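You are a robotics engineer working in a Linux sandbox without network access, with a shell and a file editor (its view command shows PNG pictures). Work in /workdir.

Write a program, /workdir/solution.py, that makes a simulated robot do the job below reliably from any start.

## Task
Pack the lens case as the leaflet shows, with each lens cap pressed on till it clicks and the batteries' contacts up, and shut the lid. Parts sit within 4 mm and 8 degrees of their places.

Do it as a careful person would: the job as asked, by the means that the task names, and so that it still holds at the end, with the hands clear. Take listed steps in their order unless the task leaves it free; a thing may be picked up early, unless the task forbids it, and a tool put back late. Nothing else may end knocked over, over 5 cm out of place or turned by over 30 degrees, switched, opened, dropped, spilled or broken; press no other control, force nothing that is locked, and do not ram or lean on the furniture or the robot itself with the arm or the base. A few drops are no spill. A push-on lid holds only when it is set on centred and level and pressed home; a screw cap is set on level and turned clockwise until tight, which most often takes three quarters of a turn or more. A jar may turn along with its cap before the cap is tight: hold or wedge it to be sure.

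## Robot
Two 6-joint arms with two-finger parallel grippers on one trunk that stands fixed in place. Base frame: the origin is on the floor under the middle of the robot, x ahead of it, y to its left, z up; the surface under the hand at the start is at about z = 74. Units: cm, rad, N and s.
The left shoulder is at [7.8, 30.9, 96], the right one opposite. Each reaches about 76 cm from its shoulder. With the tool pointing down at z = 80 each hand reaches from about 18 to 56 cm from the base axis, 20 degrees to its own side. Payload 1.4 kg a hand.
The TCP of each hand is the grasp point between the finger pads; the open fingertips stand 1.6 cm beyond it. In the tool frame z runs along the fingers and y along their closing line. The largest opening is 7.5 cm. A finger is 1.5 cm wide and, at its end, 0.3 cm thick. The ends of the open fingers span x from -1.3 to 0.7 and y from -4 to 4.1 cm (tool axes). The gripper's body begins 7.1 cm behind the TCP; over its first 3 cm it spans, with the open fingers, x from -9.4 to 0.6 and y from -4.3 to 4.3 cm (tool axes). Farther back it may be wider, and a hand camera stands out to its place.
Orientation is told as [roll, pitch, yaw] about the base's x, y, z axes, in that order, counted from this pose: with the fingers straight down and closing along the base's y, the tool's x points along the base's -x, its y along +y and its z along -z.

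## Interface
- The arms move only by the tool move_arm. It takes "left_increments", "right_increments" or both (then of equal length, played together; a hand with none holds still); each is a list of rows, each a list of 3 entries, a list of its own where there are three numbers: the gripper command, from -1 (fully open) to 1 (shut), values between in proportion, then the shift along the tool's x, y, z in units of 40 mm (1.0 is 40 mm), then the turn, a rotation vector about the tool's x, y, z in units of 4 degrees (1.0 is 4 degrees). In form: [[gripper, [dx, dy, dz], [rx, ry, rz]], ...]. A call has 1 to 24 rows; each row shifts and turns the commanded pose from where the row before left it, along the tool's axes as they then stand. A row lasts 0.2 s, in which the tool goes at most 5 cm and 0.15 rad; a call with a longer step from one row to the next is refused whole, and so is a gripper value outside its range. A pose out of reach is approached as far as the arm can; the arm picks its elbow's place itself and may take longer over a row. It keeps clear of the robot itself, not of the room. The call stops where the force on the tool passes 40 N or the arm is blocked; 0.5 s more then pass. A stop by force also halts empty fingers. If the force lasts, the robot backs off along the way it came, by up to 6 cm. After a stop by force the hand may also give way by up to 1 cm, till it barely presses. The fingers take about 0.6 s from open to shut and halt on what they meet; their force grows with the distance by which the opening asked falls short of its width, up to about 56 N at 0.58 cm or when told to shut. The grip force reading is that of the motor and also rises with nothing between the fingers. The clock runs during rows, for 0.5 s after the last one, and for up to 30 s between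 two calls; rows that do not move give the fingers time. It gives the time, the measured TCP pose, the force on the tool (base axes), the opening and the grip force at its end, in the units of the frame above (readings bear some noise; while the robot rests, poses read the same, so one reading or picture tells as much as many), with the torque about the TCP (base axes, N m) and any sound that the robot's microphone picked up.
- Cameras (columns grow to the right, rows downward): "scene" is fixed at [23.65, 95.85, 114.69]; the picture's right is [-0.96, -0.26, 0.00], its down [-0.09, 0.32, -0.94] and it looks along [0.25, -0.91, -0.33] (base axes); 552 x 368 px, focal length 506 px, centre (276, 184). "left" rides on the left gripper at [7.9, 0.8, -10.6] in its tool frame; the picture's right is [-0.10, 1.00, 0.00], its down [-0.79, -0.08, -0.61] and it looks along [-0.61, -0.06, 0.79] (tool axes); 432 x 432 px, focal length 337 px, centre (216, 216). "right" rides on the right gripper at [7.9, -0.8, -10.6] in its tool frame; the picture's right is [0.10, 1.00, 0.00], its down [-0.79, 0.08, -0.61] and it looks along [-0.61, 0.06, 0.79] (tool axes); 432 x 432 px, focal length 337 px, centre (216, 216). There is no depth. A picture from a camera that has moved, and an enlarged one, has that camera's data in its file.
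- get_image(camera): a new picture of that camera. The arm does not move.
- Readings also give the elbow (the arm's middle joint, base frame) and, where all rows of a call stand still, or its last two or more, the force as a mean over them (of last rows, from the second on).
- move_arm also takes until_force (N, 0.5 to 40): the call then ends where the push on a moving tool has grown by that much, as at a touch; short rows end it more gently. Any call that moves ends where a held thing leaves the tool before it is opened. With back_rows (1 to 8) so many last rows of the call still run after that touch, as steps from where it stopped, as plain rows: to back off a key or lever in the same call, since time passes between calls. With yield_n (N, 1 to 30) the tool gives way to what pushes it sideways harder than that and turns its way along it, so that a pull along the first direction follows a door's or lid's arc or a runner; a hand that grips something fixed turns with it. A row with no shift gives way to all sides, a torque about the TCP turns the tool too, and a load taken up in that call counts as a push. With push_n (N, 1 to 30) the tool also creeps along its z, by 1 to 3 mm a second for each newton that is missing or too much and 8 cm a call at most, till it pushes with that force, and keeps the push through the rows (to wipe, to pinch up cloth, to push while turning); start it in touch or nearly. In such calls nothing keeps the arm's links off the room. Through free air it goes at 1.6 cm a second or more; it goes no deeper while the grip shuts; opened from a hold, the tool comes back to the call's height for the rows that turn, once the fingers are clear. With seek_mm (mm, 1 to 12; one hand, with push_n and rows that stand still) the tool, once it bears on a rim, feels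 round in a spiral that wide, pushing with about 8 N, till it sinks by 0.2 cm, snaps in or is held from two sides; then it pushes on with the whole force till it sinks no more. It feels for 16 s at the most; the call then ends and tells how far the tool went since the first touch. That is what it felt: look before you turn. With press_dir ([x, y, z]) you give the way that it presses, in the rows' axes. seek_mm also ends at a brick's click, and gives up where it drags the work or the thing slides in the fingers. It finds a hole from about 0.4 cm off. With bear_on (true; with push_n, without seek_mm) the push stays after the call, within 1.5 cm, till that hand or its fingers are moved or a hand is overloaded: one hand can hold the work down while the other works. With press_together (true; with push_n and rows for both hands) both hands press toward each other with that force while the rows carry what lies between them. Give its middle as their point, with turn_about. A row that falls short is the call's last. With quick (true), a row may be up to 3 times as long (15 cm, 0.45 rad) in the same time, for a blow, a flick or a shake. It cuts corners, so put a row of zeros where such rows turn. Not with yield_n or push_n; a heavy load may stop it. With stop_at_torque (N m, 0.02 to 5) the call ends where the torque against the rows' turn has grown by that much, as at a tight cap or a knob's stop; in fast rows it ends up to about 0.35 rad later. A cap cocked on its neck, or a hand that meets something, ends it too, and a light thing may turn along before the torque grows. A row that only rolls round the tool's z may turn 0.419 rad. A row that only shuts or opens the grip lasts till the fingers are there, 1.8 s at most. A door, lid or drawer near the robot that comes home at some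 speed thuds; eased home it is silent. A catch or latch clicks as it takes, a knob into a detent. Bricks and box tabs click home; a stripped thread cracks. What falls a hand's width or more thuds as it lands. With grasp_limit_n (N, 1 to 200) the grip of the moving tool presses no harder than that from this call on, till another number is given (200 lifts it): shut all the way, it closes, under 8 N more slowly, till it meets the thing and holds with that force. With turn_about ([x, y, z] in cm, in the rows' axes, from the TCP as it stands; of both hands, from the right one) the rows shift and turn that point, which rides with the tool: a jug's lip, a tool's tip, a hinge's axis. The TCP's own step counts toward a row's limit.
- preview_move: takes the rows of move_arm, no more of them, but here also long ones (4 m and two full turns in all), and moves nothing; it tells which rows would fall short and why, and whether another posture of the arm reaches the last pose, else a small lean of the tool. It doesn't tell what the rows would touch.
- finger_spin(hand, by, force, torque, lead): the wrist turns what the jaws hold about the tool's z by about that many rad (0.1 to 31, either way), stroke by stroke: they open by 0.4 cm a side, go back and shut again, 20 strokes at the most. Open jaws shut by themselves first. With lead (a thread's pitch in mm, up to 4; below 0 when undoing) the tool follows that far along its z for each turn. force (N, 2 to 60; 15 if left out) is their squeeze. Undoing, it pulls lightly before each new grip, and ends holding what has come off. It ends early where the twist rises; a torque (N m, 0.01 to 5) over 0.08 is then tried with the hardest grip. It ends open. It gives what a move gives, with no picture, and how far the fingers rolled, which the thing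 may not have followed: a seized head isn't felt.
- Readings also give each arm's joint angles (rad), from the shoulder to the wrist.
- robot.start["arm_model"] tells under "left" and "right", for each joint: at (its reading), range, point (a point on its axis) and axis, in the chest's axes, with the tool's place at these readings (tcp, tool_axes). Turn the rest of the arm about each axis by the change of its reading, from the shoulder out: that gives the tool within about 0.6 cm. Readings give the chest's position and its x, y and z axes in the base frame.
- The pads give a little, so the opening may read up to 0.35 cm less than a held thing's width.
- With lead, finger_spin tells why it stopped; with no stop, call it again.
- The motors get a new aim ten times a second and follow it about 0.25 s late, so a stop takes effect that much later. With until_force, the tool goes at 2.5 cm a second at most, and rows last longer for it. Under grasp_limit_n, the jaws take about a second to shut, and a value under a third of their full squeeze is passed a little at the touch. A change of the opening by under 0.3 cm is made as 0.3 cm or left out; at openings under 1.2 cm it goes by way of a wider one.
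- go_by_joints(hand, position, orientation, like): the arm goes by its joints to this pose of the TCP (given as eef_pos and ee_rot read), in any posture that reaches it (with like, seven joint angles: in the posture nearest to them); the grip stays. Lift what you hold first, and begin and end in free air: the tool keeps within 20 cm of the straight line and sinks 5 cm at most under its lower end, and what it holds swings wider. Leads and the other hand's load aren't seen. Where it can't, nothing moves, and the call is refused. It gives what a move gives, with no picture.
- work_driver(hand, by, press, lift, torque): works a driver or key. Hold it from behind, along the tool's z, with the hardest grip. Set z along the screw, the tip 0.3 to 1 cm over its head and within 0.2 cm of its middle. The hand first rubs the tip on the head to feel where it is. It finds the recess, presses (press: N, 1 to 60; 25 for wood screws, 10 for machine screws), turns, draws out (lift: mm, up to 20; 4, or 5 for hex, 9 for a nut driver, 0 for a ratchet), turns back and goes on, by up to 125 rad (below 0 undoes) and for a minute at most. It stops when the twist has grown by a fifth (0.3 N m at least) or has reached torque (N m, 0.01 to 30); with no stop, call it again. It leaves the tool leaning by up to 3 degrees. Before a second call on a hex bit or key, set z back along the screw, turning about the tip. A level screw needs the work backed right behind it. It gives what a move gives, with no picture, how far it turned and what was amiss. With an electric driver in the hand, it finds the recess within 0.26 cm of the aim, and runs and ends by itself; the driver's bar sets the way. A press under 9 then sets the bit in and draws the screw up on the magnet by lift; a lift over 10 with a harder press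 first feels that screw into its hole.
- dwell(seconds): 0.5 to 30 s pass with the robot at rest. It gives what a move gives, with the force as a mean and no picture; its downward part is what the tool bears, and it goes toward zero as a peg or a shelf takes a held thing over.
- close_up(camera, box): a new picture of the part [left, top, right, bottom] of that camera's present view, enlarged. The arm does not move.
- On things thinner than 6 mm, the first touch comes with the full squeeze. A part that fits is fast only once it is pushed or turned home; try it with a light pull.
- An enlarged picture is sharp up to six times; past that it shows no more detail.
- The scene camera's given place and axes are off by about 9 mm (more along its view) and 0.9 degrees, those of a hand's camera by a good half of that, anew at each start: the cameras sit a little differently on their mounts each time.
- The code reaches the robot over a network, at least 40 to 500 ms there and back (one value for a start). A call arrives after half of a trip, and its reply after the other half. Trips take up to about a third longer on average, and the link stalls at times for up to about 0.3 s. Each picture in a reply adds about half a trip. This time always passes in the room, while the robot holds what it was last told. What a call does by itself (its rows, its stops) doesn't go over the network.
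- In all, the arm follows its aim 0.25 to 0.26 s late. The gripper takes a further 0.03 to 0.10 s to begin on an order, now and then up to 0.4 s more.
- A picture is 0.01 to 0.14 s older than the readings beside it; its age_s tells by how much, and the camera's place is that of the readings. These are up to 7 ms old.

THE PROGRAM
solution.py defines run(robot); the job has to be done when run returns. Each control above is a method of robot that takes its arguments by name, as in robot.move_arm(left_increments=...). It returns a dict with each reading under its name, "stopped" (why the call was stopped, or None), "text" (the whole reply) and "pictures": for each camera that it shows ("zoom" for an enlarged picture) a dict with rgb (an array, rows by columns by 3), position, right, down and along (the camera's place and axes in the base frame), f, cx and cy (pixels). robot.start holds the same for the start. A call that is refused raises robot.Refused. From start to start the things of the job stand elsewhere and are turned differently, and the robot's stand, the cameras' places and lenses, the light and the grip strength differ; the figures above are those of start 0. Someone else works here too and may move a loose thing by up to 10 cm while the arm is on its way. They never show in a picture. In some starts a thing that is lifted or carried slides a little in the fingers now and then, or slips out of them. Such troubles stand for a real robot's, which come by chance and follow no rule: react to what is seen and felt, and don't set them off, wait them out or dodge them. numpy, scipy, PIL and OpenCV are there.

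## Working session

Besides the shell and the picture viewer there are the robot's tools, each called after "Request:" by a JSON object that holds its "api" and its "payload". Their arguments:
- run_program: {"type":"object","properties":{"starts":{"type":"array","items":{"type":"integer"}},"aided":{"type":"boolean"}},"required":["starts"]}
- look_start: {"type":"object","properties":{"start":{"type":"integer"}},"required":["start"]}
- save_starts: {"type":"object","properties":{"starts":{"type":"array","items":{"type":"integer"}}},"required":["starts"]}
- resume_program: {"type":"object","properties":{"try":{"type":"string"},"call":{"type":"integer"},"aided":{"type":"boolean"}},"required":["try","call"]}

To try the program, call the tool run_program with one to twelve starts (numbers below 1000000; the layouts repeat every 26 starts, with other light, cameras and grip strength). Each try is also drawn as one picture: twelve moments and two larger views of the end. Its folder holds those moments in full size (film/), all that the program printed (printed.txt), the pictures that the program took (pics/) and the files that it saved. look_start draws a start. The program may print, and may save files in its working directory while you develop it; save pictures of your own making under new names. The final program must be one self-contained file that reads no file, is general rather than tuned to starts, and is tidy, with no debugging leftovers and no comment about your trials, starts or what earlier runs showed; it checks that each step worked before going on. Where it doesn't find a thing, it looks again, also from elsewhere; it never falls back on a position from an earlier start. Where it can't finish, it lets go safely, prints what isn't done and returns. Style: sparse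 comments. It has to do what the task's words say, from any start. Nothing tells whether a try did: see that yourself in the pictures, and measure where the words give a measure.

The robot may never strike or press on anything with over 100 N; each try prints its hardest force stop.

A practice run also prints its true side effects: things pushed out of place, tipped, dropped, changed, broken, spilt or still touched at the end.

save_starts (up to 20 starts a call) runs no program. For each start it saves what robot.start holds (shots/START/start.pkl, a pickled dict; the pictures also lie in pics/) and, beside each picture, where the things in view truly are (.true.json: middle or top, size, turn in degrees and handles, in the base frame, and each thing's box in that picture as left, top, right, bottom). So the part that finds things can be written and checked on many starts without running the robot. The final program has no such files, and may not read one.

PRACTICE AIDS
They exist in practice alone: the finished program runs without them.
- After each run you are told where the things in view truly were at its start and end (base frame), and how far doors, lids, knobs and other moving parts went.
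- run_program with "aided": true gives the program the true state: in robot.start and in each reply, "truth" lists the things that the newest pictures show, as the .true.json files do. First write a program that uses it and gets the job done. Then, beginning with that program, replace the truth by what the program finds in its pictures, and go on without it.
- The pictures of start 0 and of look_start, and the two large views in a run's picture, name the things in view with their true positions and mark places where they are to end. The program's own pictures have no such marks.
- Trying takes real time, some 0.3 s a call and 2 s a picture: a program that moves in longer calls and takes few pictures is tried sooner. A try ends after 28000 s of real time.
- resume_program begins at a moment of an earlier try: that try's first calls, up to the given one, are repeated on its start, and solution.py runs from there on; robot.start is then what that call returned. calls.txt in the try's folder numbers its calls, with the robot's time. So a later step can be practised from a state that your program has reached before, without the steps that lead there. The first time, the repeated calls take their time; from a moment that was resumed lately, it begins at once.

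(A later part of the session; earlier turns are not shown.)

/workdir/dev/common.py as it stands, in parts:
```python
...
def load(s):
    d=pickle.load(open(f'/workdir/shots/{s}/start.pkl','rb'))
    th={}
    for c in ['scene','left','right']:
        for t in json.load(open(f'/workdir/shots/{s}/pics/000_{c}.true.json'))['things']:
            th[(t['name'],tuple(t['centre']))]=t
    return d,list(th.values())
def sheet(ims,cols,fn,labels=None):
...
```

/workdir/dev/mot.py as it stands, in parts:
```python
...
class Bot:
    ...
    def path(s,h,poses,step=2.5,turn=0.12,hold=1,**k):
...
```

View /workdir/start0/pics/000_scene.png

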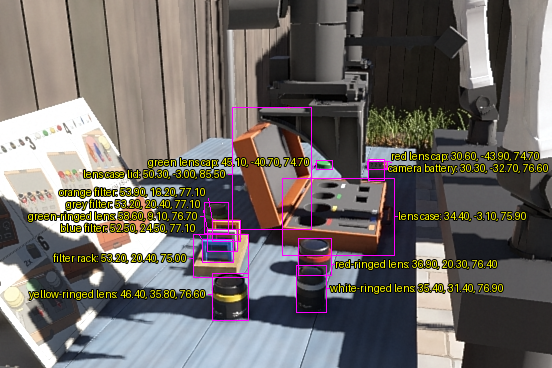

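View /workdir/view/lay1.png

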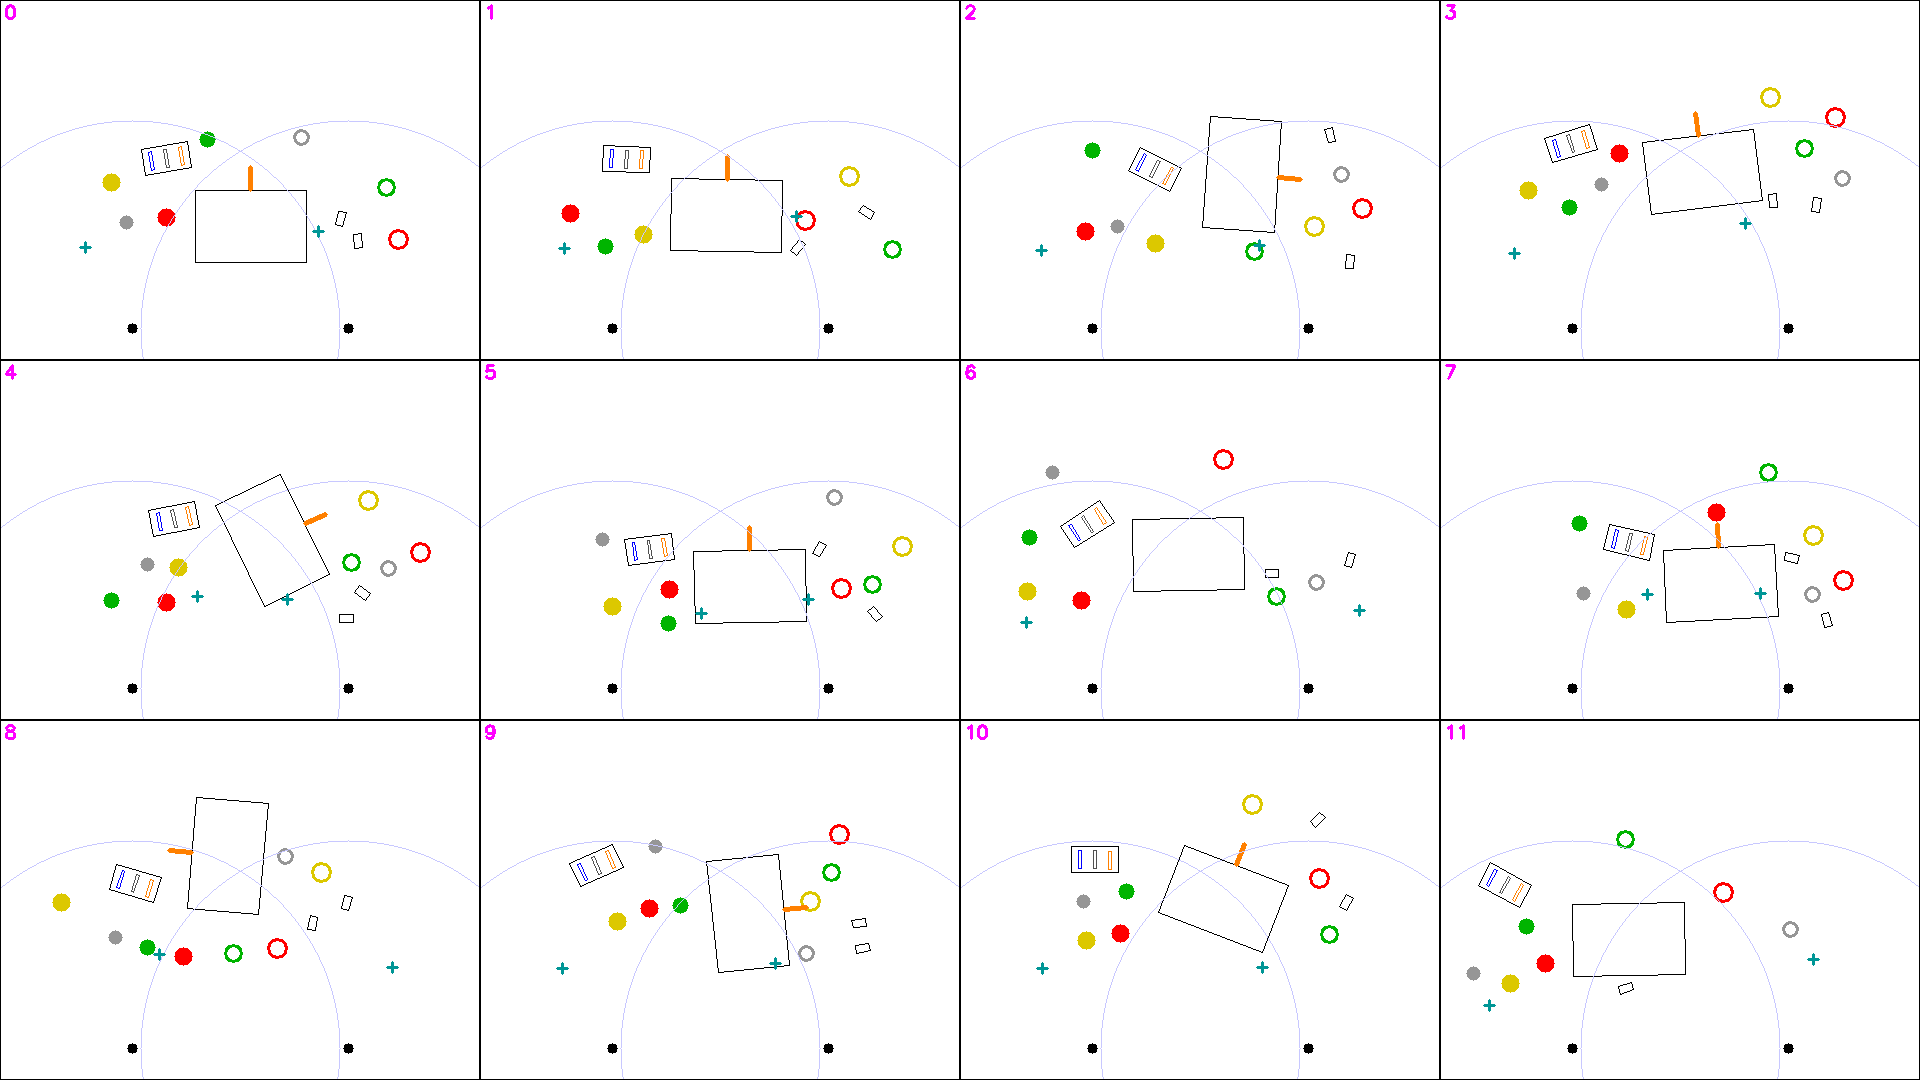

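View /workdir/view/lay2.png

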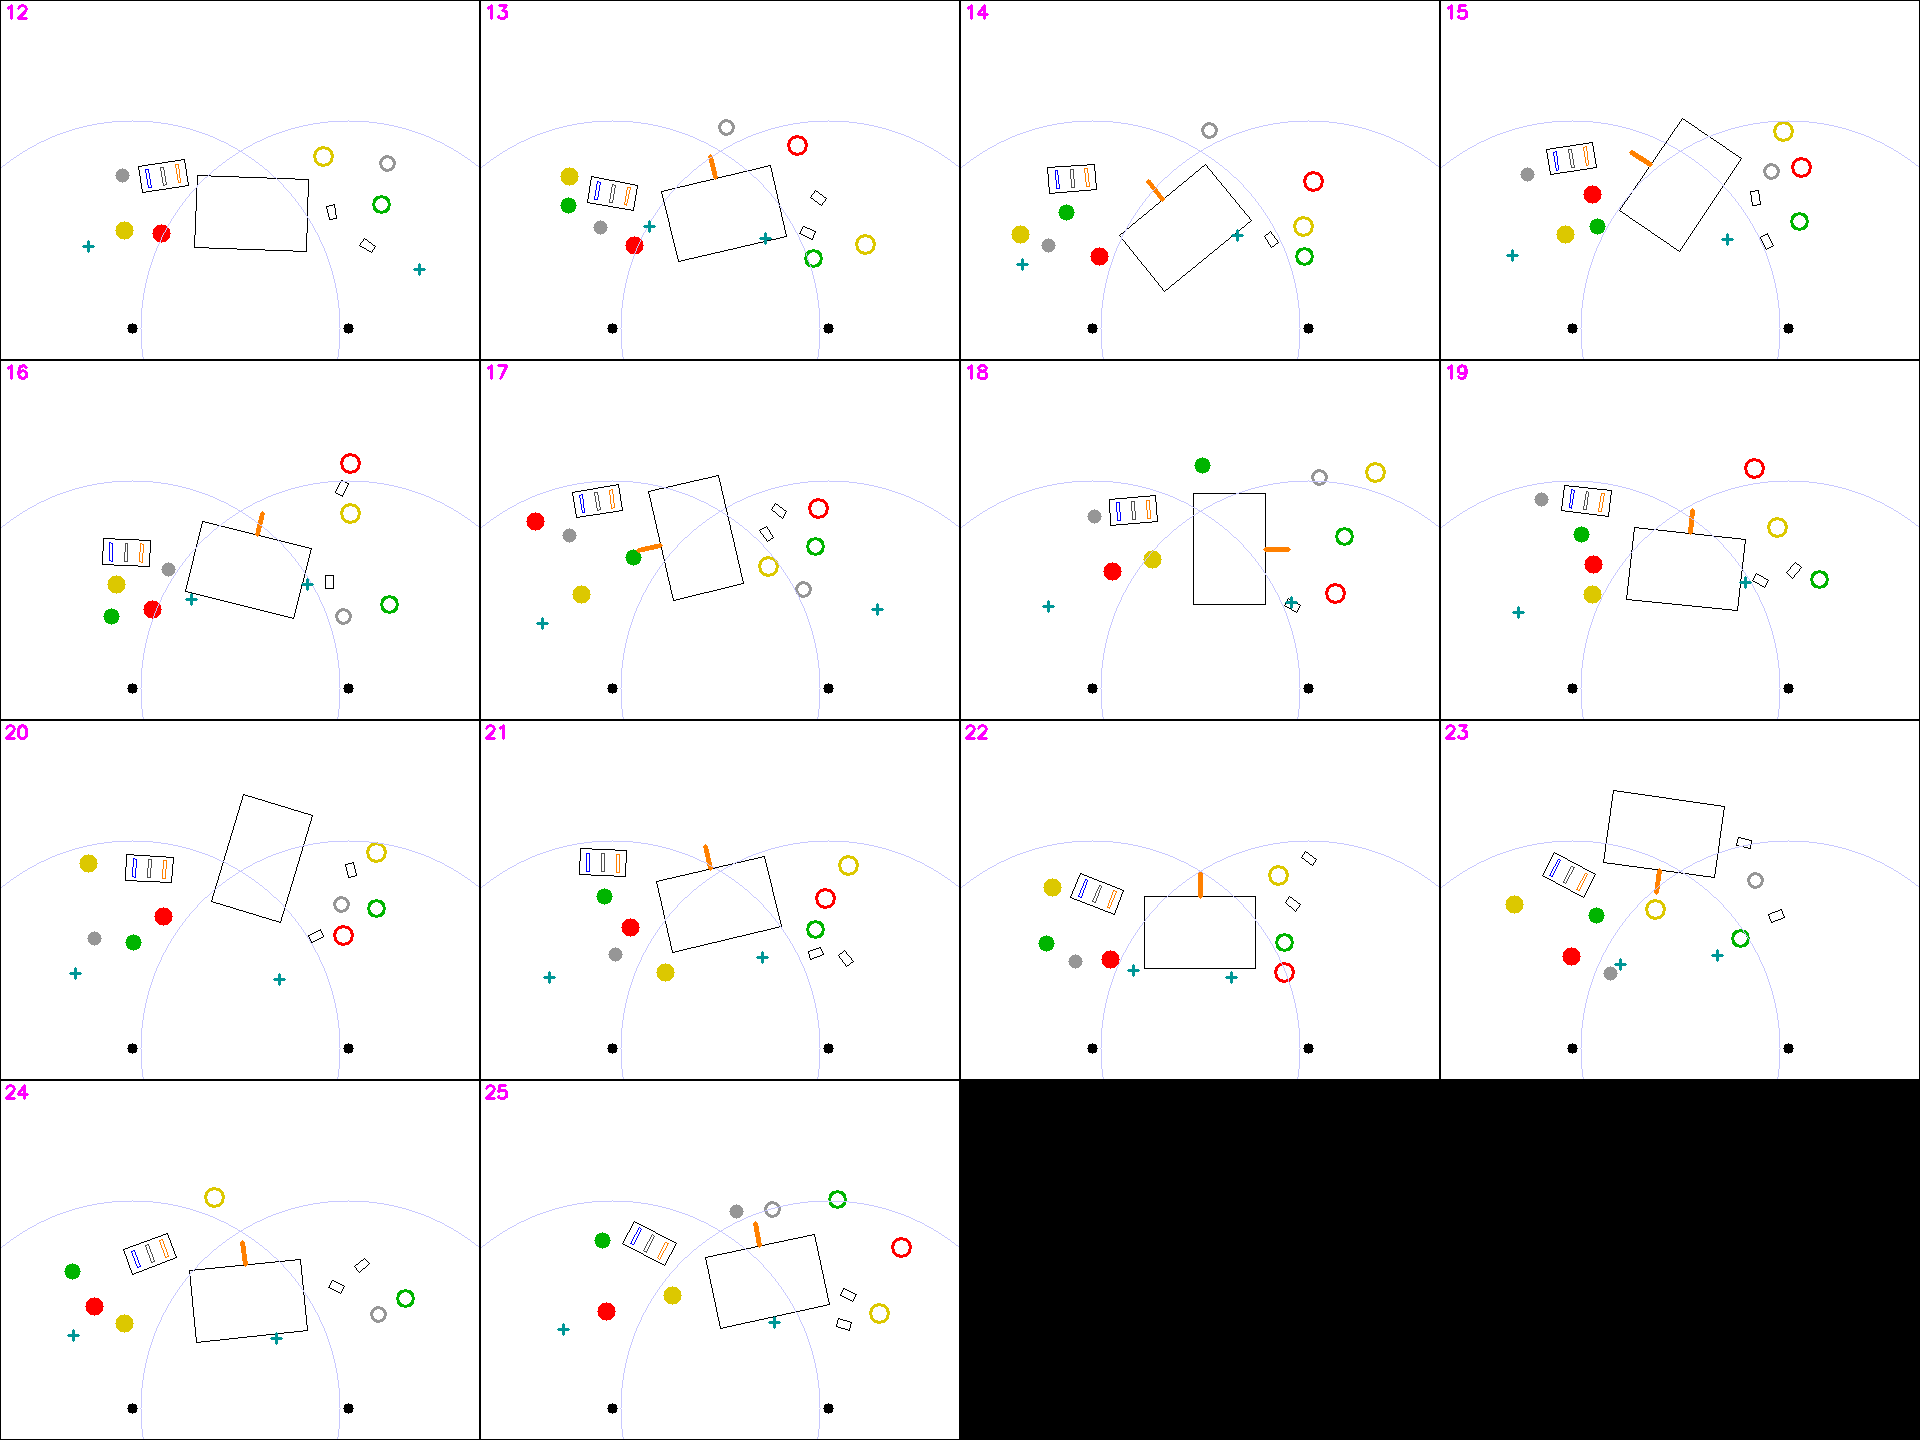

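```bash
cd /workdir; cat dev/t4.py dev/t5.py dev/tab.py; python -c "
import pickle
L=pickle.load(open('runs/010_start21/log.pkl','rb'))
for i,l in enumerate(L): print(i,l['cam'],l['tag'],l['pic']['f'])
print(L[0]['truth'])
"; cat shots/0/pics/000_scene.true.json | head -c 2500
```

```text
import sys; sys.path.insert(0,'dev')
from common import *
from kin import *
L=pickle.load(open(sys.argv[1]+'/log.pkl','rb'));ims=[]
for k,ax in [(0,0),(3,1),(6,1),(1,0),(4,1),(7,1)]:
    l=L[k];p=l['pic'];rd=l['read'];P,Q=np.array(rd['left_eef_pos']),rpy2R(rd['left_ee_rot'])
    s=20;a,z=np.meshgrid(np.arange(-15*s,15*s)/s,np.arange(-30*s,5*s)/s)
    X=np.stack([a,0*a,z],-1) if ax==0 else np.stack([0*a-4.4,a,z],-1)
    m=(proj(p,P+X@Q.T)-.5).astype(np.float32);im=cv2.remap(p['rgb'],m[...,0],m[...,1],cv2.INTER_CUBIC)
    im=(255*(im/255.)**0.6).astype(np.uint8)
    for x in range(-15,16,5): cv2.line(im,((x+15)*s,0),((x+15)*s,35*s),(0,255,255) if x else (255,0,0),1)
    for x in range(-30,5,5): cv2.line(im,(0,(x+30)*s),(30*s,(x+30)*s),(0,255,255) if x else (255,0,0),1)
    ims.append(im)
sheet(ims,3,'view/a.png')
import sys; sys.path.insert(0,'dev')
from common import *
from kin import *
np.set_printoptions(precision=1,suppress=True,linewidth=170)
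print([t for l in pickle.load(open('runs/007_start21/log.pkl','rb')) for t in l['truth'] if t['name']=='leaflet'][:1])
for q in ([0,-0.25,1.9,1.45,0,0],[0,0.1,1.45,1.45,0,0],[0,0.35,1.1,1.45,0,0],[0,0.2,1.45,1.45,-0.3,1.57],[0,0.2,1.45,1.45,0.3,1.57],[0,0.5,1.0,1.45,0.4,1.57],[0,0.6,0.75,1.45,0.45,1.57],[0,0.6,0.75,1.45,0.45,2.0]):
    p,R,(S,E,W,J)=fk('left',np.array(q));c=p+R@[7.9,0,-10.6]
    pts=[]
    for u,v in((0,0),(432,0),(0,170),(432,170),(216,330)):
        d=R@(np.array([-.61,0,.79])+np.array([0,1,0])*(u-216)/337+np.array([-.79,0,-.61])*(v-216)/337);pts.append((c+d*(75-c[2])/d[2]-BASE['left'])[:2])
    print(q,p-[6,30,0],c-[6,30,0],np.array(pts).ravel(),min((p+R@x)[2] for x in([0,4,1.6],[0,-4,1.6],[-9.5,6,-4.3],[-9.5,-6,-4.3])))
import json,pickle,glob,os
for s in sorted(int(x) for x in os.listdir('shots')):
    d=pickle.load(open(f'shots/{s}/start.pkl','rb'))
    th={}
    for c in ['scene','left','right']:
        for t in json.load(open(f'shots/{s}/pics/000_{c}.true.json'))['things']:
            th[(t['name'],tuple(t['centre']))]=t
    p=d['pictures']['scene']
    print('==',s,'cam',p['position'],p['along'],p['f'],p['rgb'].shape,'L',d['left_eef_pos'],'R',d['right_eef_pos'], d['chest position'])
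    for (n,c),t in th.items():
        print('   ',n,c,t.get('size'),t.get('yaw'),t.get('tilt'),t.get('now',''),t.get('pivot',''))
0 left red-ringed lens 337.2
1 left red-ringed lens 1138.2
2 left red-ringed lens 337.2
3 left red-ringed lens 1234.6
4 left green-ringed lens 337.2
5 left green-ringed lens 1129.3
6 left green-ringed lens 337.2
7 left green-ringed lens 1234.6
8 left white-ringed lens 337.2
9 left white-ringed lens 1129.3
10 left white-ringed lens 337.2
11 left white-ringed lens 1214.1
12 right camera battery 337.2
13 right camera battery 1129.3
14 right camera battery 337.2
15 right camera battery 1214.1
16 right camera battery 337.2
17 right camera battery 1120.7
18 right camera battery 337.2
19 right camera battery 1214.1
20 right red lens cap 337.2
21 right red lens cap 1120.7
22 right red lens cap 337.2
23 right red lens cap 1245.2
24 right yellow lens cap 337.2
25 right yellow lens cap 1103.7
26 right yellow lens cap 337.2
27 right yellow lens cap 1234.6
28 right green lens cap 337.2
29 right green lens cap 1129.3
30 right green lens cap 337.2
31 right green lens cap 1234.6
32 left filter rack 337.2
33 left filter rack 662.2
34 left filter rack 337.2
35 left filter rack 739.5
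[{'name': 'lens case', 'centre': [46.0, 0.4, 75.9], 'size': [31.0, 20.0, 3.8], 'yaw': -77.0, 'tilt': 0, 'foot_top_z': [74.0, 77.8]}, {'name': 'red-ringed lens', 'centre': [39.7, 25.0, 76.4], 'size': [5.5, 5.5, 4.8], 'yaw': -169.0, 'tilt': 0, 'foot_top_z': [74.0, 78.8]}, {'name': 'yellow-ringed lens', 'centre': [27.2, 15.2, 76.6], 'size': [5.1, 5.1, 5.2], 'yaw': 140.0, 'tilt': 0, 'foot_top_z': [74.0, 79.2]}, {'name': 'green-ringed lens', 'centre': [48.1, 32.1, 76.7], 'size': [4.7, 4.7, 5.5], 'yaw': -166.0, 'tilt': 0, 'foot_top_z': [74.0, 79.5]}, {'name': 'white-ringed lens', 'centre': [32.0, 29.1, 76.9], 'size': [4.3, 4.3, 5.8], 'yaw': -151.0, 'tilt': 0, 'foot_top_z': [74.0, 79.8]}, {'name': 'orange filter', 'centre': [57.4, 28.3, 77.1], 'size': [0.8, 5.0, 5.0], 'yaw': -92.0, 'tilt': 0, 'foot_top_z': [74.6, 79.6]}, {'name': 'blue filter', 'centre': [57.7, 36.7, 77.1], 'size': [0.8, 5.0, 5.0], 'yaw': -92.0, 'tilt': 0, 'foot_top_z': [74.6, 79.6]}, {'name': 'grey filter', 'centre': [57.6, 32.5, 77.1], 'size': [0.8, 5.0, 5.0], 'yaw': -92.0, 'tilt': 0, 'foot_top_z': [74.6, 79.6]}, {'name': 'camera battery', 'centre': [32.4, -26.6, 76.6], 'size': [3.8, 2.2, 5.2], 'yaw': 109.0, 'tilt': 0, 'foot_top_z': [74.0, 79.2]}, {'name': 'camera battery', 'centre': [30.9, -34.9, 76.6], 'size': [3.8, 2.2, 5.2], 'yaw': 39.0, 'tilt': 0, 'foot_top_z': [74.0, 79.2]}, {'name': 'red lens cap', 'centre': [47.7, -29.3, 74.7], 'size': [5.5, 5.5, 1.4], 'yaw': -60.0, 'tilt': 0, 'foot_top_z': [74.0, 75.4]}, {'name': 'yellow lens cap', 'centre': [56.7, -35.7, 74.7], 'size': [5.1, 5.1, 1.4], 'yaw': -118.0, 'tilt': 0, 'foot_top_z': [74.0, 75.4]}, {'name': 'green lens cap', 'centre': [39.0, -26.5, 74.7], 'size': [4.7, 4.7, 1.4], 'yaw': 36.0, 'tilt': 0, 'foot_top_z': [74.0, 75.4]}, {'name': 'filter rack', 'centre':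 [57.6, 32.5, 75.0], 'size': [13.0, 7.2, 2.0], 'yaw': -92.0, 'tilt': 0, 'foot_top_z': [74.0, 76.0]}, {'name': 'lens case lid', 'centre': [61.5, 3.9, 85.5], 'handles': [[62.0, 4.0, 95.3]], 'moves': 'turns', 'axis': [-0.22, 0.98, 0.0], 'pivot': [55.9, 2.6, 77.8], 'now': 108.0, 'shut_open': [0.0, 108.0]}, {'name': 'leaflet', 'centre': [76.8, 31.0, 87.3], 'size': [42.0, 19.3, 26.5], 'yaw': -93.0, 'tilt': 0, 'foot_top_z': [74.0, 100.5]}]
{"time_s": 0.0, "things": [{"name": "lens case", "centre": [34.4, -3.1, 75.9], "size": [31.0, 20.0, 3.8], "yaw": -90.0, "tilt": 0, "foot_top_z": [74.0, 77.8], "box": [282, 178, 394, 255]}, {"name": "red-ringed lens", "centre": [36.9, 20.3, 76.4], "size": [5.5, 5.5, 4.8], "yaw": 43.0, "tilt": 0, "foot_top_z": [74.0, 78.8], "box": [298, 238, 331, 275]}, {"name": "yellow-ringed lens", "centre": [46.4, 35.8, 76.6], "size": [5.1, 5.1, 5.2], "yaw": 146.0, "tilt": 0, "foot_top_z": [74.0, 79.2], "box": [212, 273, 248, 320]}, {"name": "green-ringed lens", "centre": [58.6, 9.1, 76.7], "size": [4.7, 4.7, 5.5], "yaw": 87.0, "tilt": 0, "foot_top_z": [74.0, 79.5], "box": [204, 202, 228, 233]}, {"name": "white-ringed lens", "centre": [35.4, 31.4, 76.9], "size": [4.3, 4.3, 5.8], "yaw": 76.0, "tilt": 0, "foot_top_z": [74.0, 79.8], "box": [296, 265, 326, 312]}, {"name": "orange filter", "centre": [53.9, 16.2, 77.1], "size": [0.8, 5.0, 5.0], "yaw": -80.0, "tilt": 0, "foot_top_z": [74.6, 79.6], "box": [212, 220, 240, 241]}, {"name": "blue filter", "centre": [52.5, 24.5, 77.1], "size": [0.8, 5.0, 5.0], "yaw": -80.0, "tilt": 0, "foot_top_z": [74.6, 79.6], "box": [202, 239, 233, 262]}, {"name": "grey filter", "centre": [53.2, 20.4, 77.1], "size": [0.8, 5.0, 5.0], "yaw": -80.0, "tilt": 0, "foot_top_z": [74.6, 79.6], "box": [207, 229, 237, 251]}, {"name": "camera battery",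 "centre": [30.3, -32.7, 76.6], "size": [3.8, 2.2, 5.2], "yaw": 4.0, "tilt": 0, "foot_top_z": [74.0, 79.2], "box": [368, 159, 384, 180]}, {"name": "camera battery", "centre": [36.5, -28.0, 76.6], "size": [3.8, 2.2, 5.2], "yaw": -14.0, "tilt": 0, "foot_top_z": [74.0, 79.2]}, {"name": "red lens cap", "centre": [30.6, -43.9, 74.7], "size": [5.5, 5.5, 1.4], "yaw": -62.0, "tilt": 0, "foot_top_z": [74.0, 75.4], "box": [367, 161, 387, 169]}, {"name": "green lens cap", "centre": [45.1, -40.7, 74.7], "size": [4.7, 4.7, 1.4], "yaw": -172.0, "tilt": 0, "foot_top_z": [74.0, 75.4], "box": [316, 160, 332, 169]}, {"name": "white lens cap", "centre": [59.1, -17.1, 74.7], "size": [4.3, 4.3, 1.4], "yaw": 5.0, "tilt": 0, "foot_top_z": [74.0, 75.4]}, {"name": "lens case lid", "centre": [50.3, -3.0, 85.5], "handles": [[50.8, -3.0, 95.3]], "moves": "turns", "axis": [-0.01, 1.0, 0.0], "pivot": [44.6, -3.0, 77.8], "now": 108.0, "shut_open": [0.0, 108.0], "box": [232, 107, 311, 229]}, {"name": "filter rack", "centre": [53.2, 20.4, 75.0], "size": [13.0, 7.2, 2.0], "yaw": -80.0, "tilt": 0, "foot_top_z": [74.0, 76.0], "box": [193, 234, 248,
```

```bash
cd /workdir; python -c "
import sys; sys.path.insert(0,'dev')
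from common import *
L=pickle.load(open('runs/010_start21/log.pkl','rb'))
ks=[1,3,7,9,13,15,17,19,21,27,33,35]
sheet([L[k]['pic']['rgb'] for k in ks],4,'view/a.png',ks)
ims=[]
for s in range(12):
    L=pickle.load(open(f'runs/009_start{s}/log.pkl','rb'))
    ims.append(L[[1,2,5,6,13,14,17,18,9,10,21,22][s]]['pic']['rgb'])
sheet(ims,4,'view/b.png',list(range(12)))
print([(l['cam'],l['tag']) for l in L])
"
```

```text
[('right', ''), ('right', ''), ('right', ''), ('right', ''), ('right', ''), ('right', ''), ('right', ''), ('right', ''), ('right', ''), ('right', ''), ('right', ''), ('right', ''), ('left', ''), ('left', ''), ('left', ''), ('left', ''), ('left', ''), ('left', ''), ('left', ''), ('left', ''), ('left', ''), ('left', ''), ('left', ''), ('left', ''), ('scene', '')]
```

View /workdir/view/a.png

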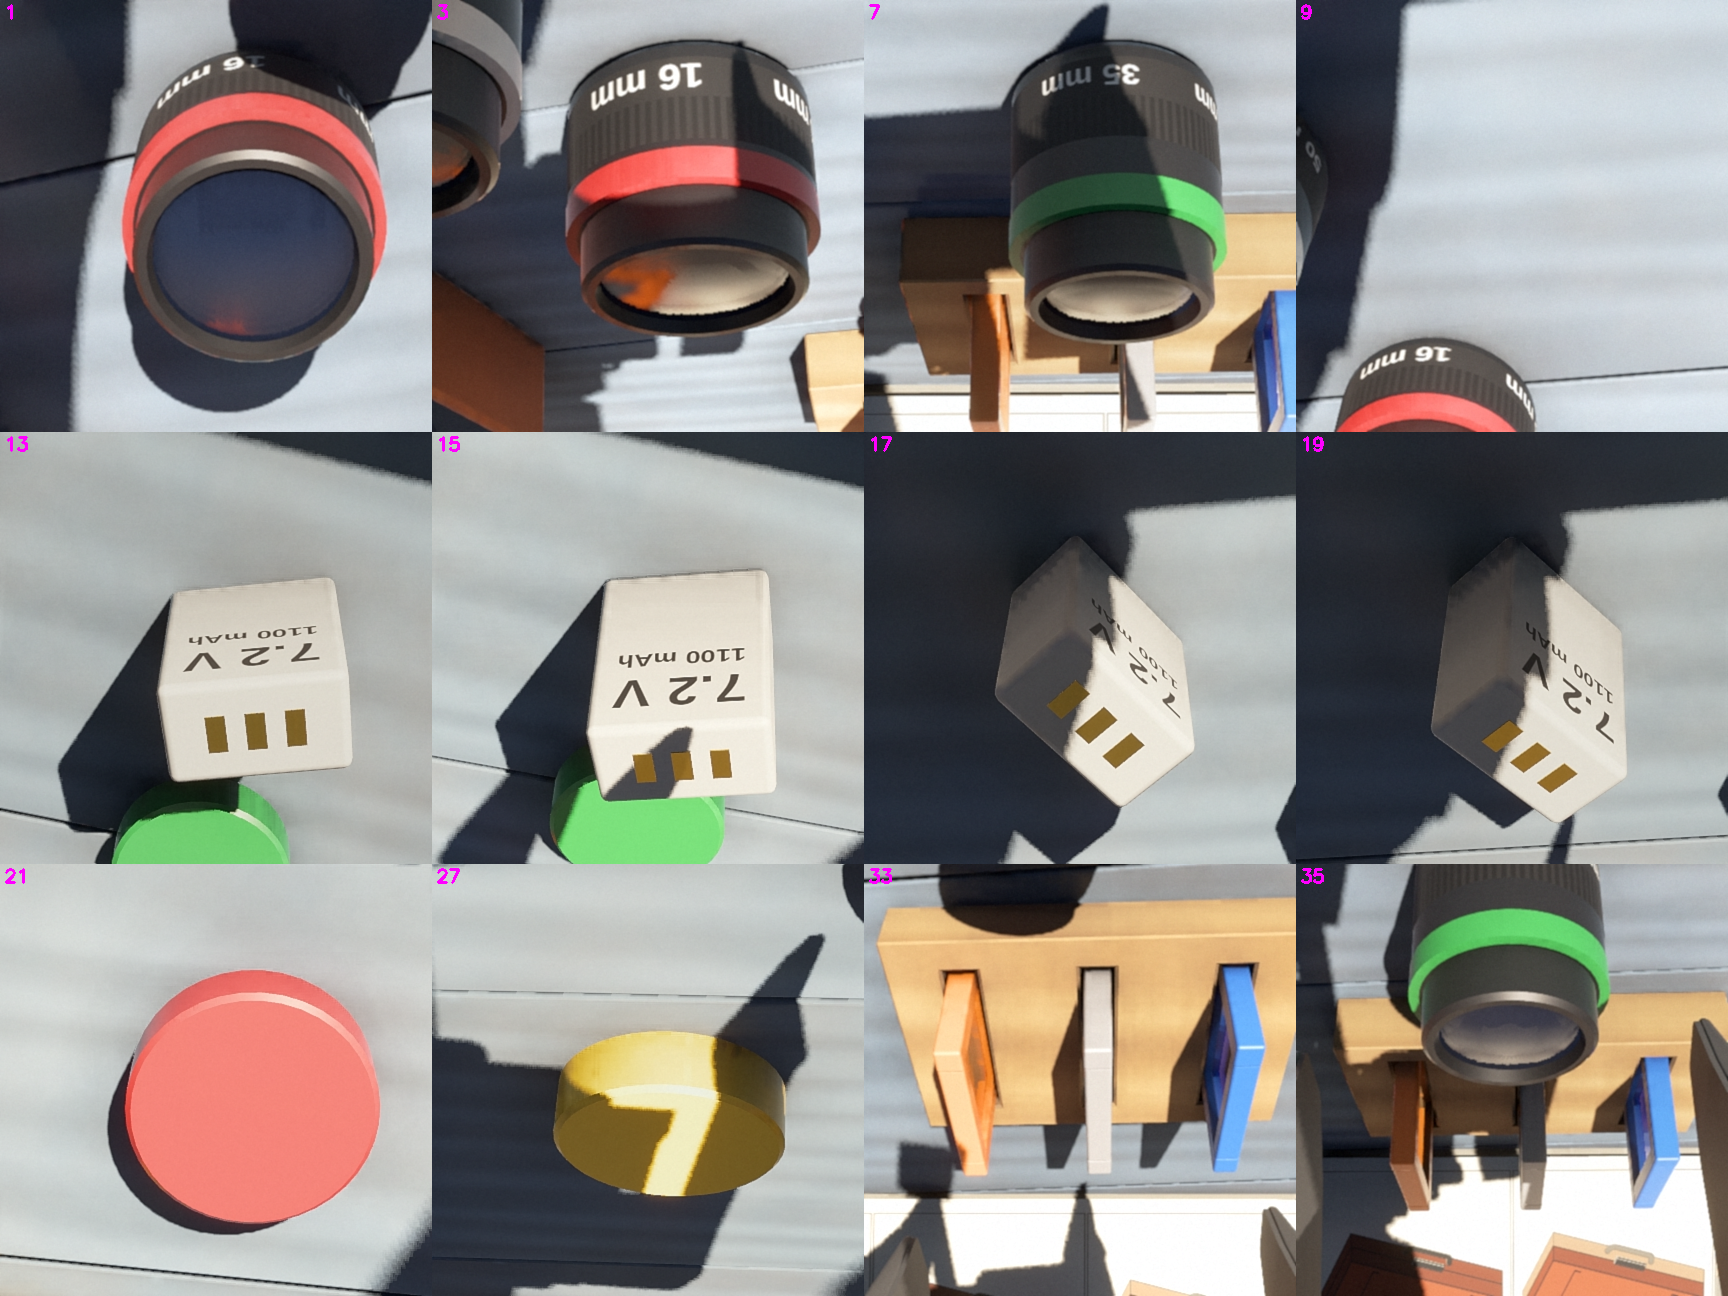

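View /workdir/view/b.png

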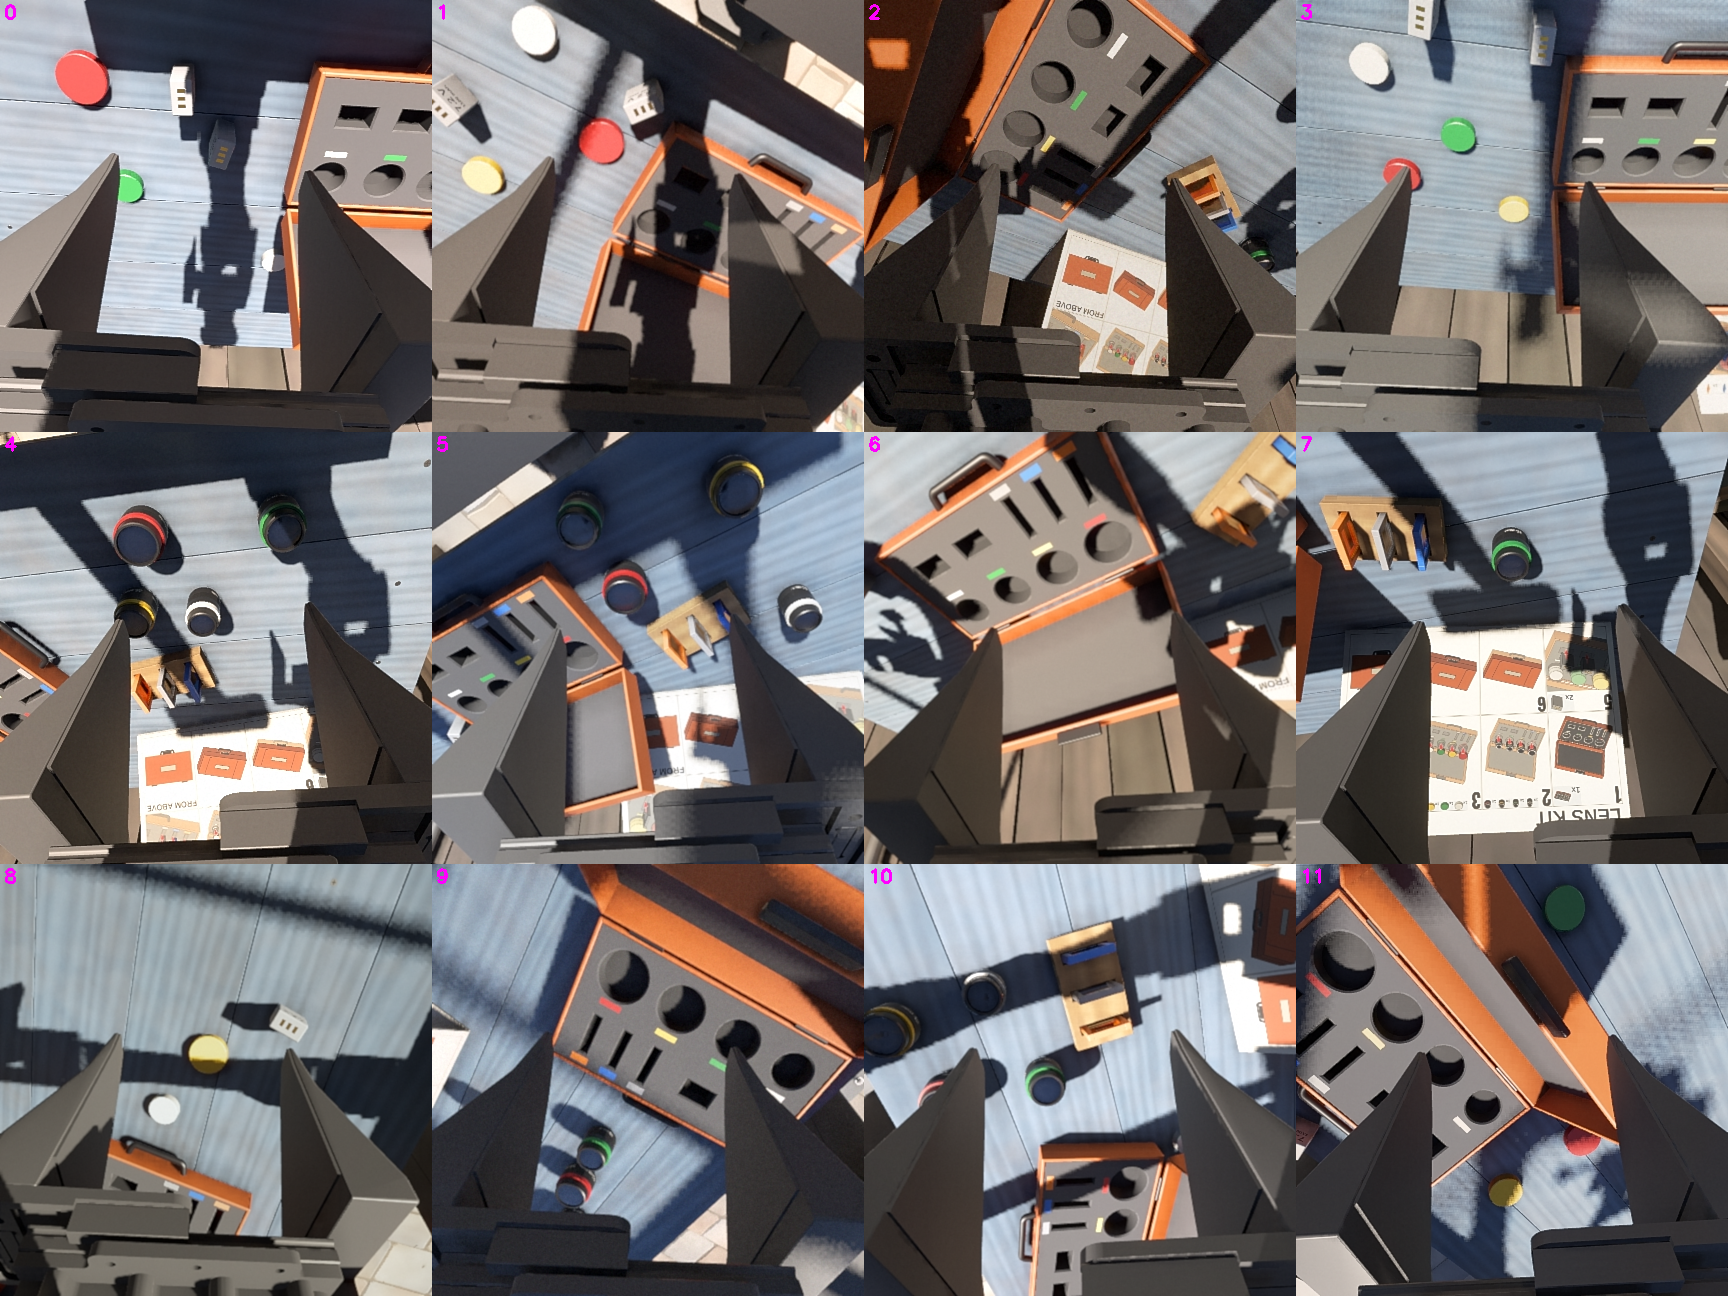

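```bash
cd /workdir; cat > dev/t6.py <<'E'
import sys; sys.path.insert(0,'dev')
from common import *
ims=[]
for s,k in ((0,1),(3,6),(4,13),(5,14),(10,21),(11,22),(9,10),(8,9)):
    L=pickle.load(open(f'runs/009_start{s}/log.pkl','rb'))
    im=L[k]['pic']['rgb']
    l=cv2.GaussianBlur(np.log(im.astype(np.float32)+12),(0,0),0.8)
    a=l[...,0]-l[...,2]; b=l[...,1]-(l[...,0]+l[...,2])/2; y=l.mean(2)
    ims.append(np.clip((l-2.5)*85,0,255).astype(np.uint8))
    ims.append(cv2.applyColorMap(np.clip(128+a*200,0,255).astype(np.uint8),cv2.COLORMAP_TURBO)[...,::-1])
sheet(ims,4,'view/a.png')
E
python dev/t6.py
```

```text
(no output)
```

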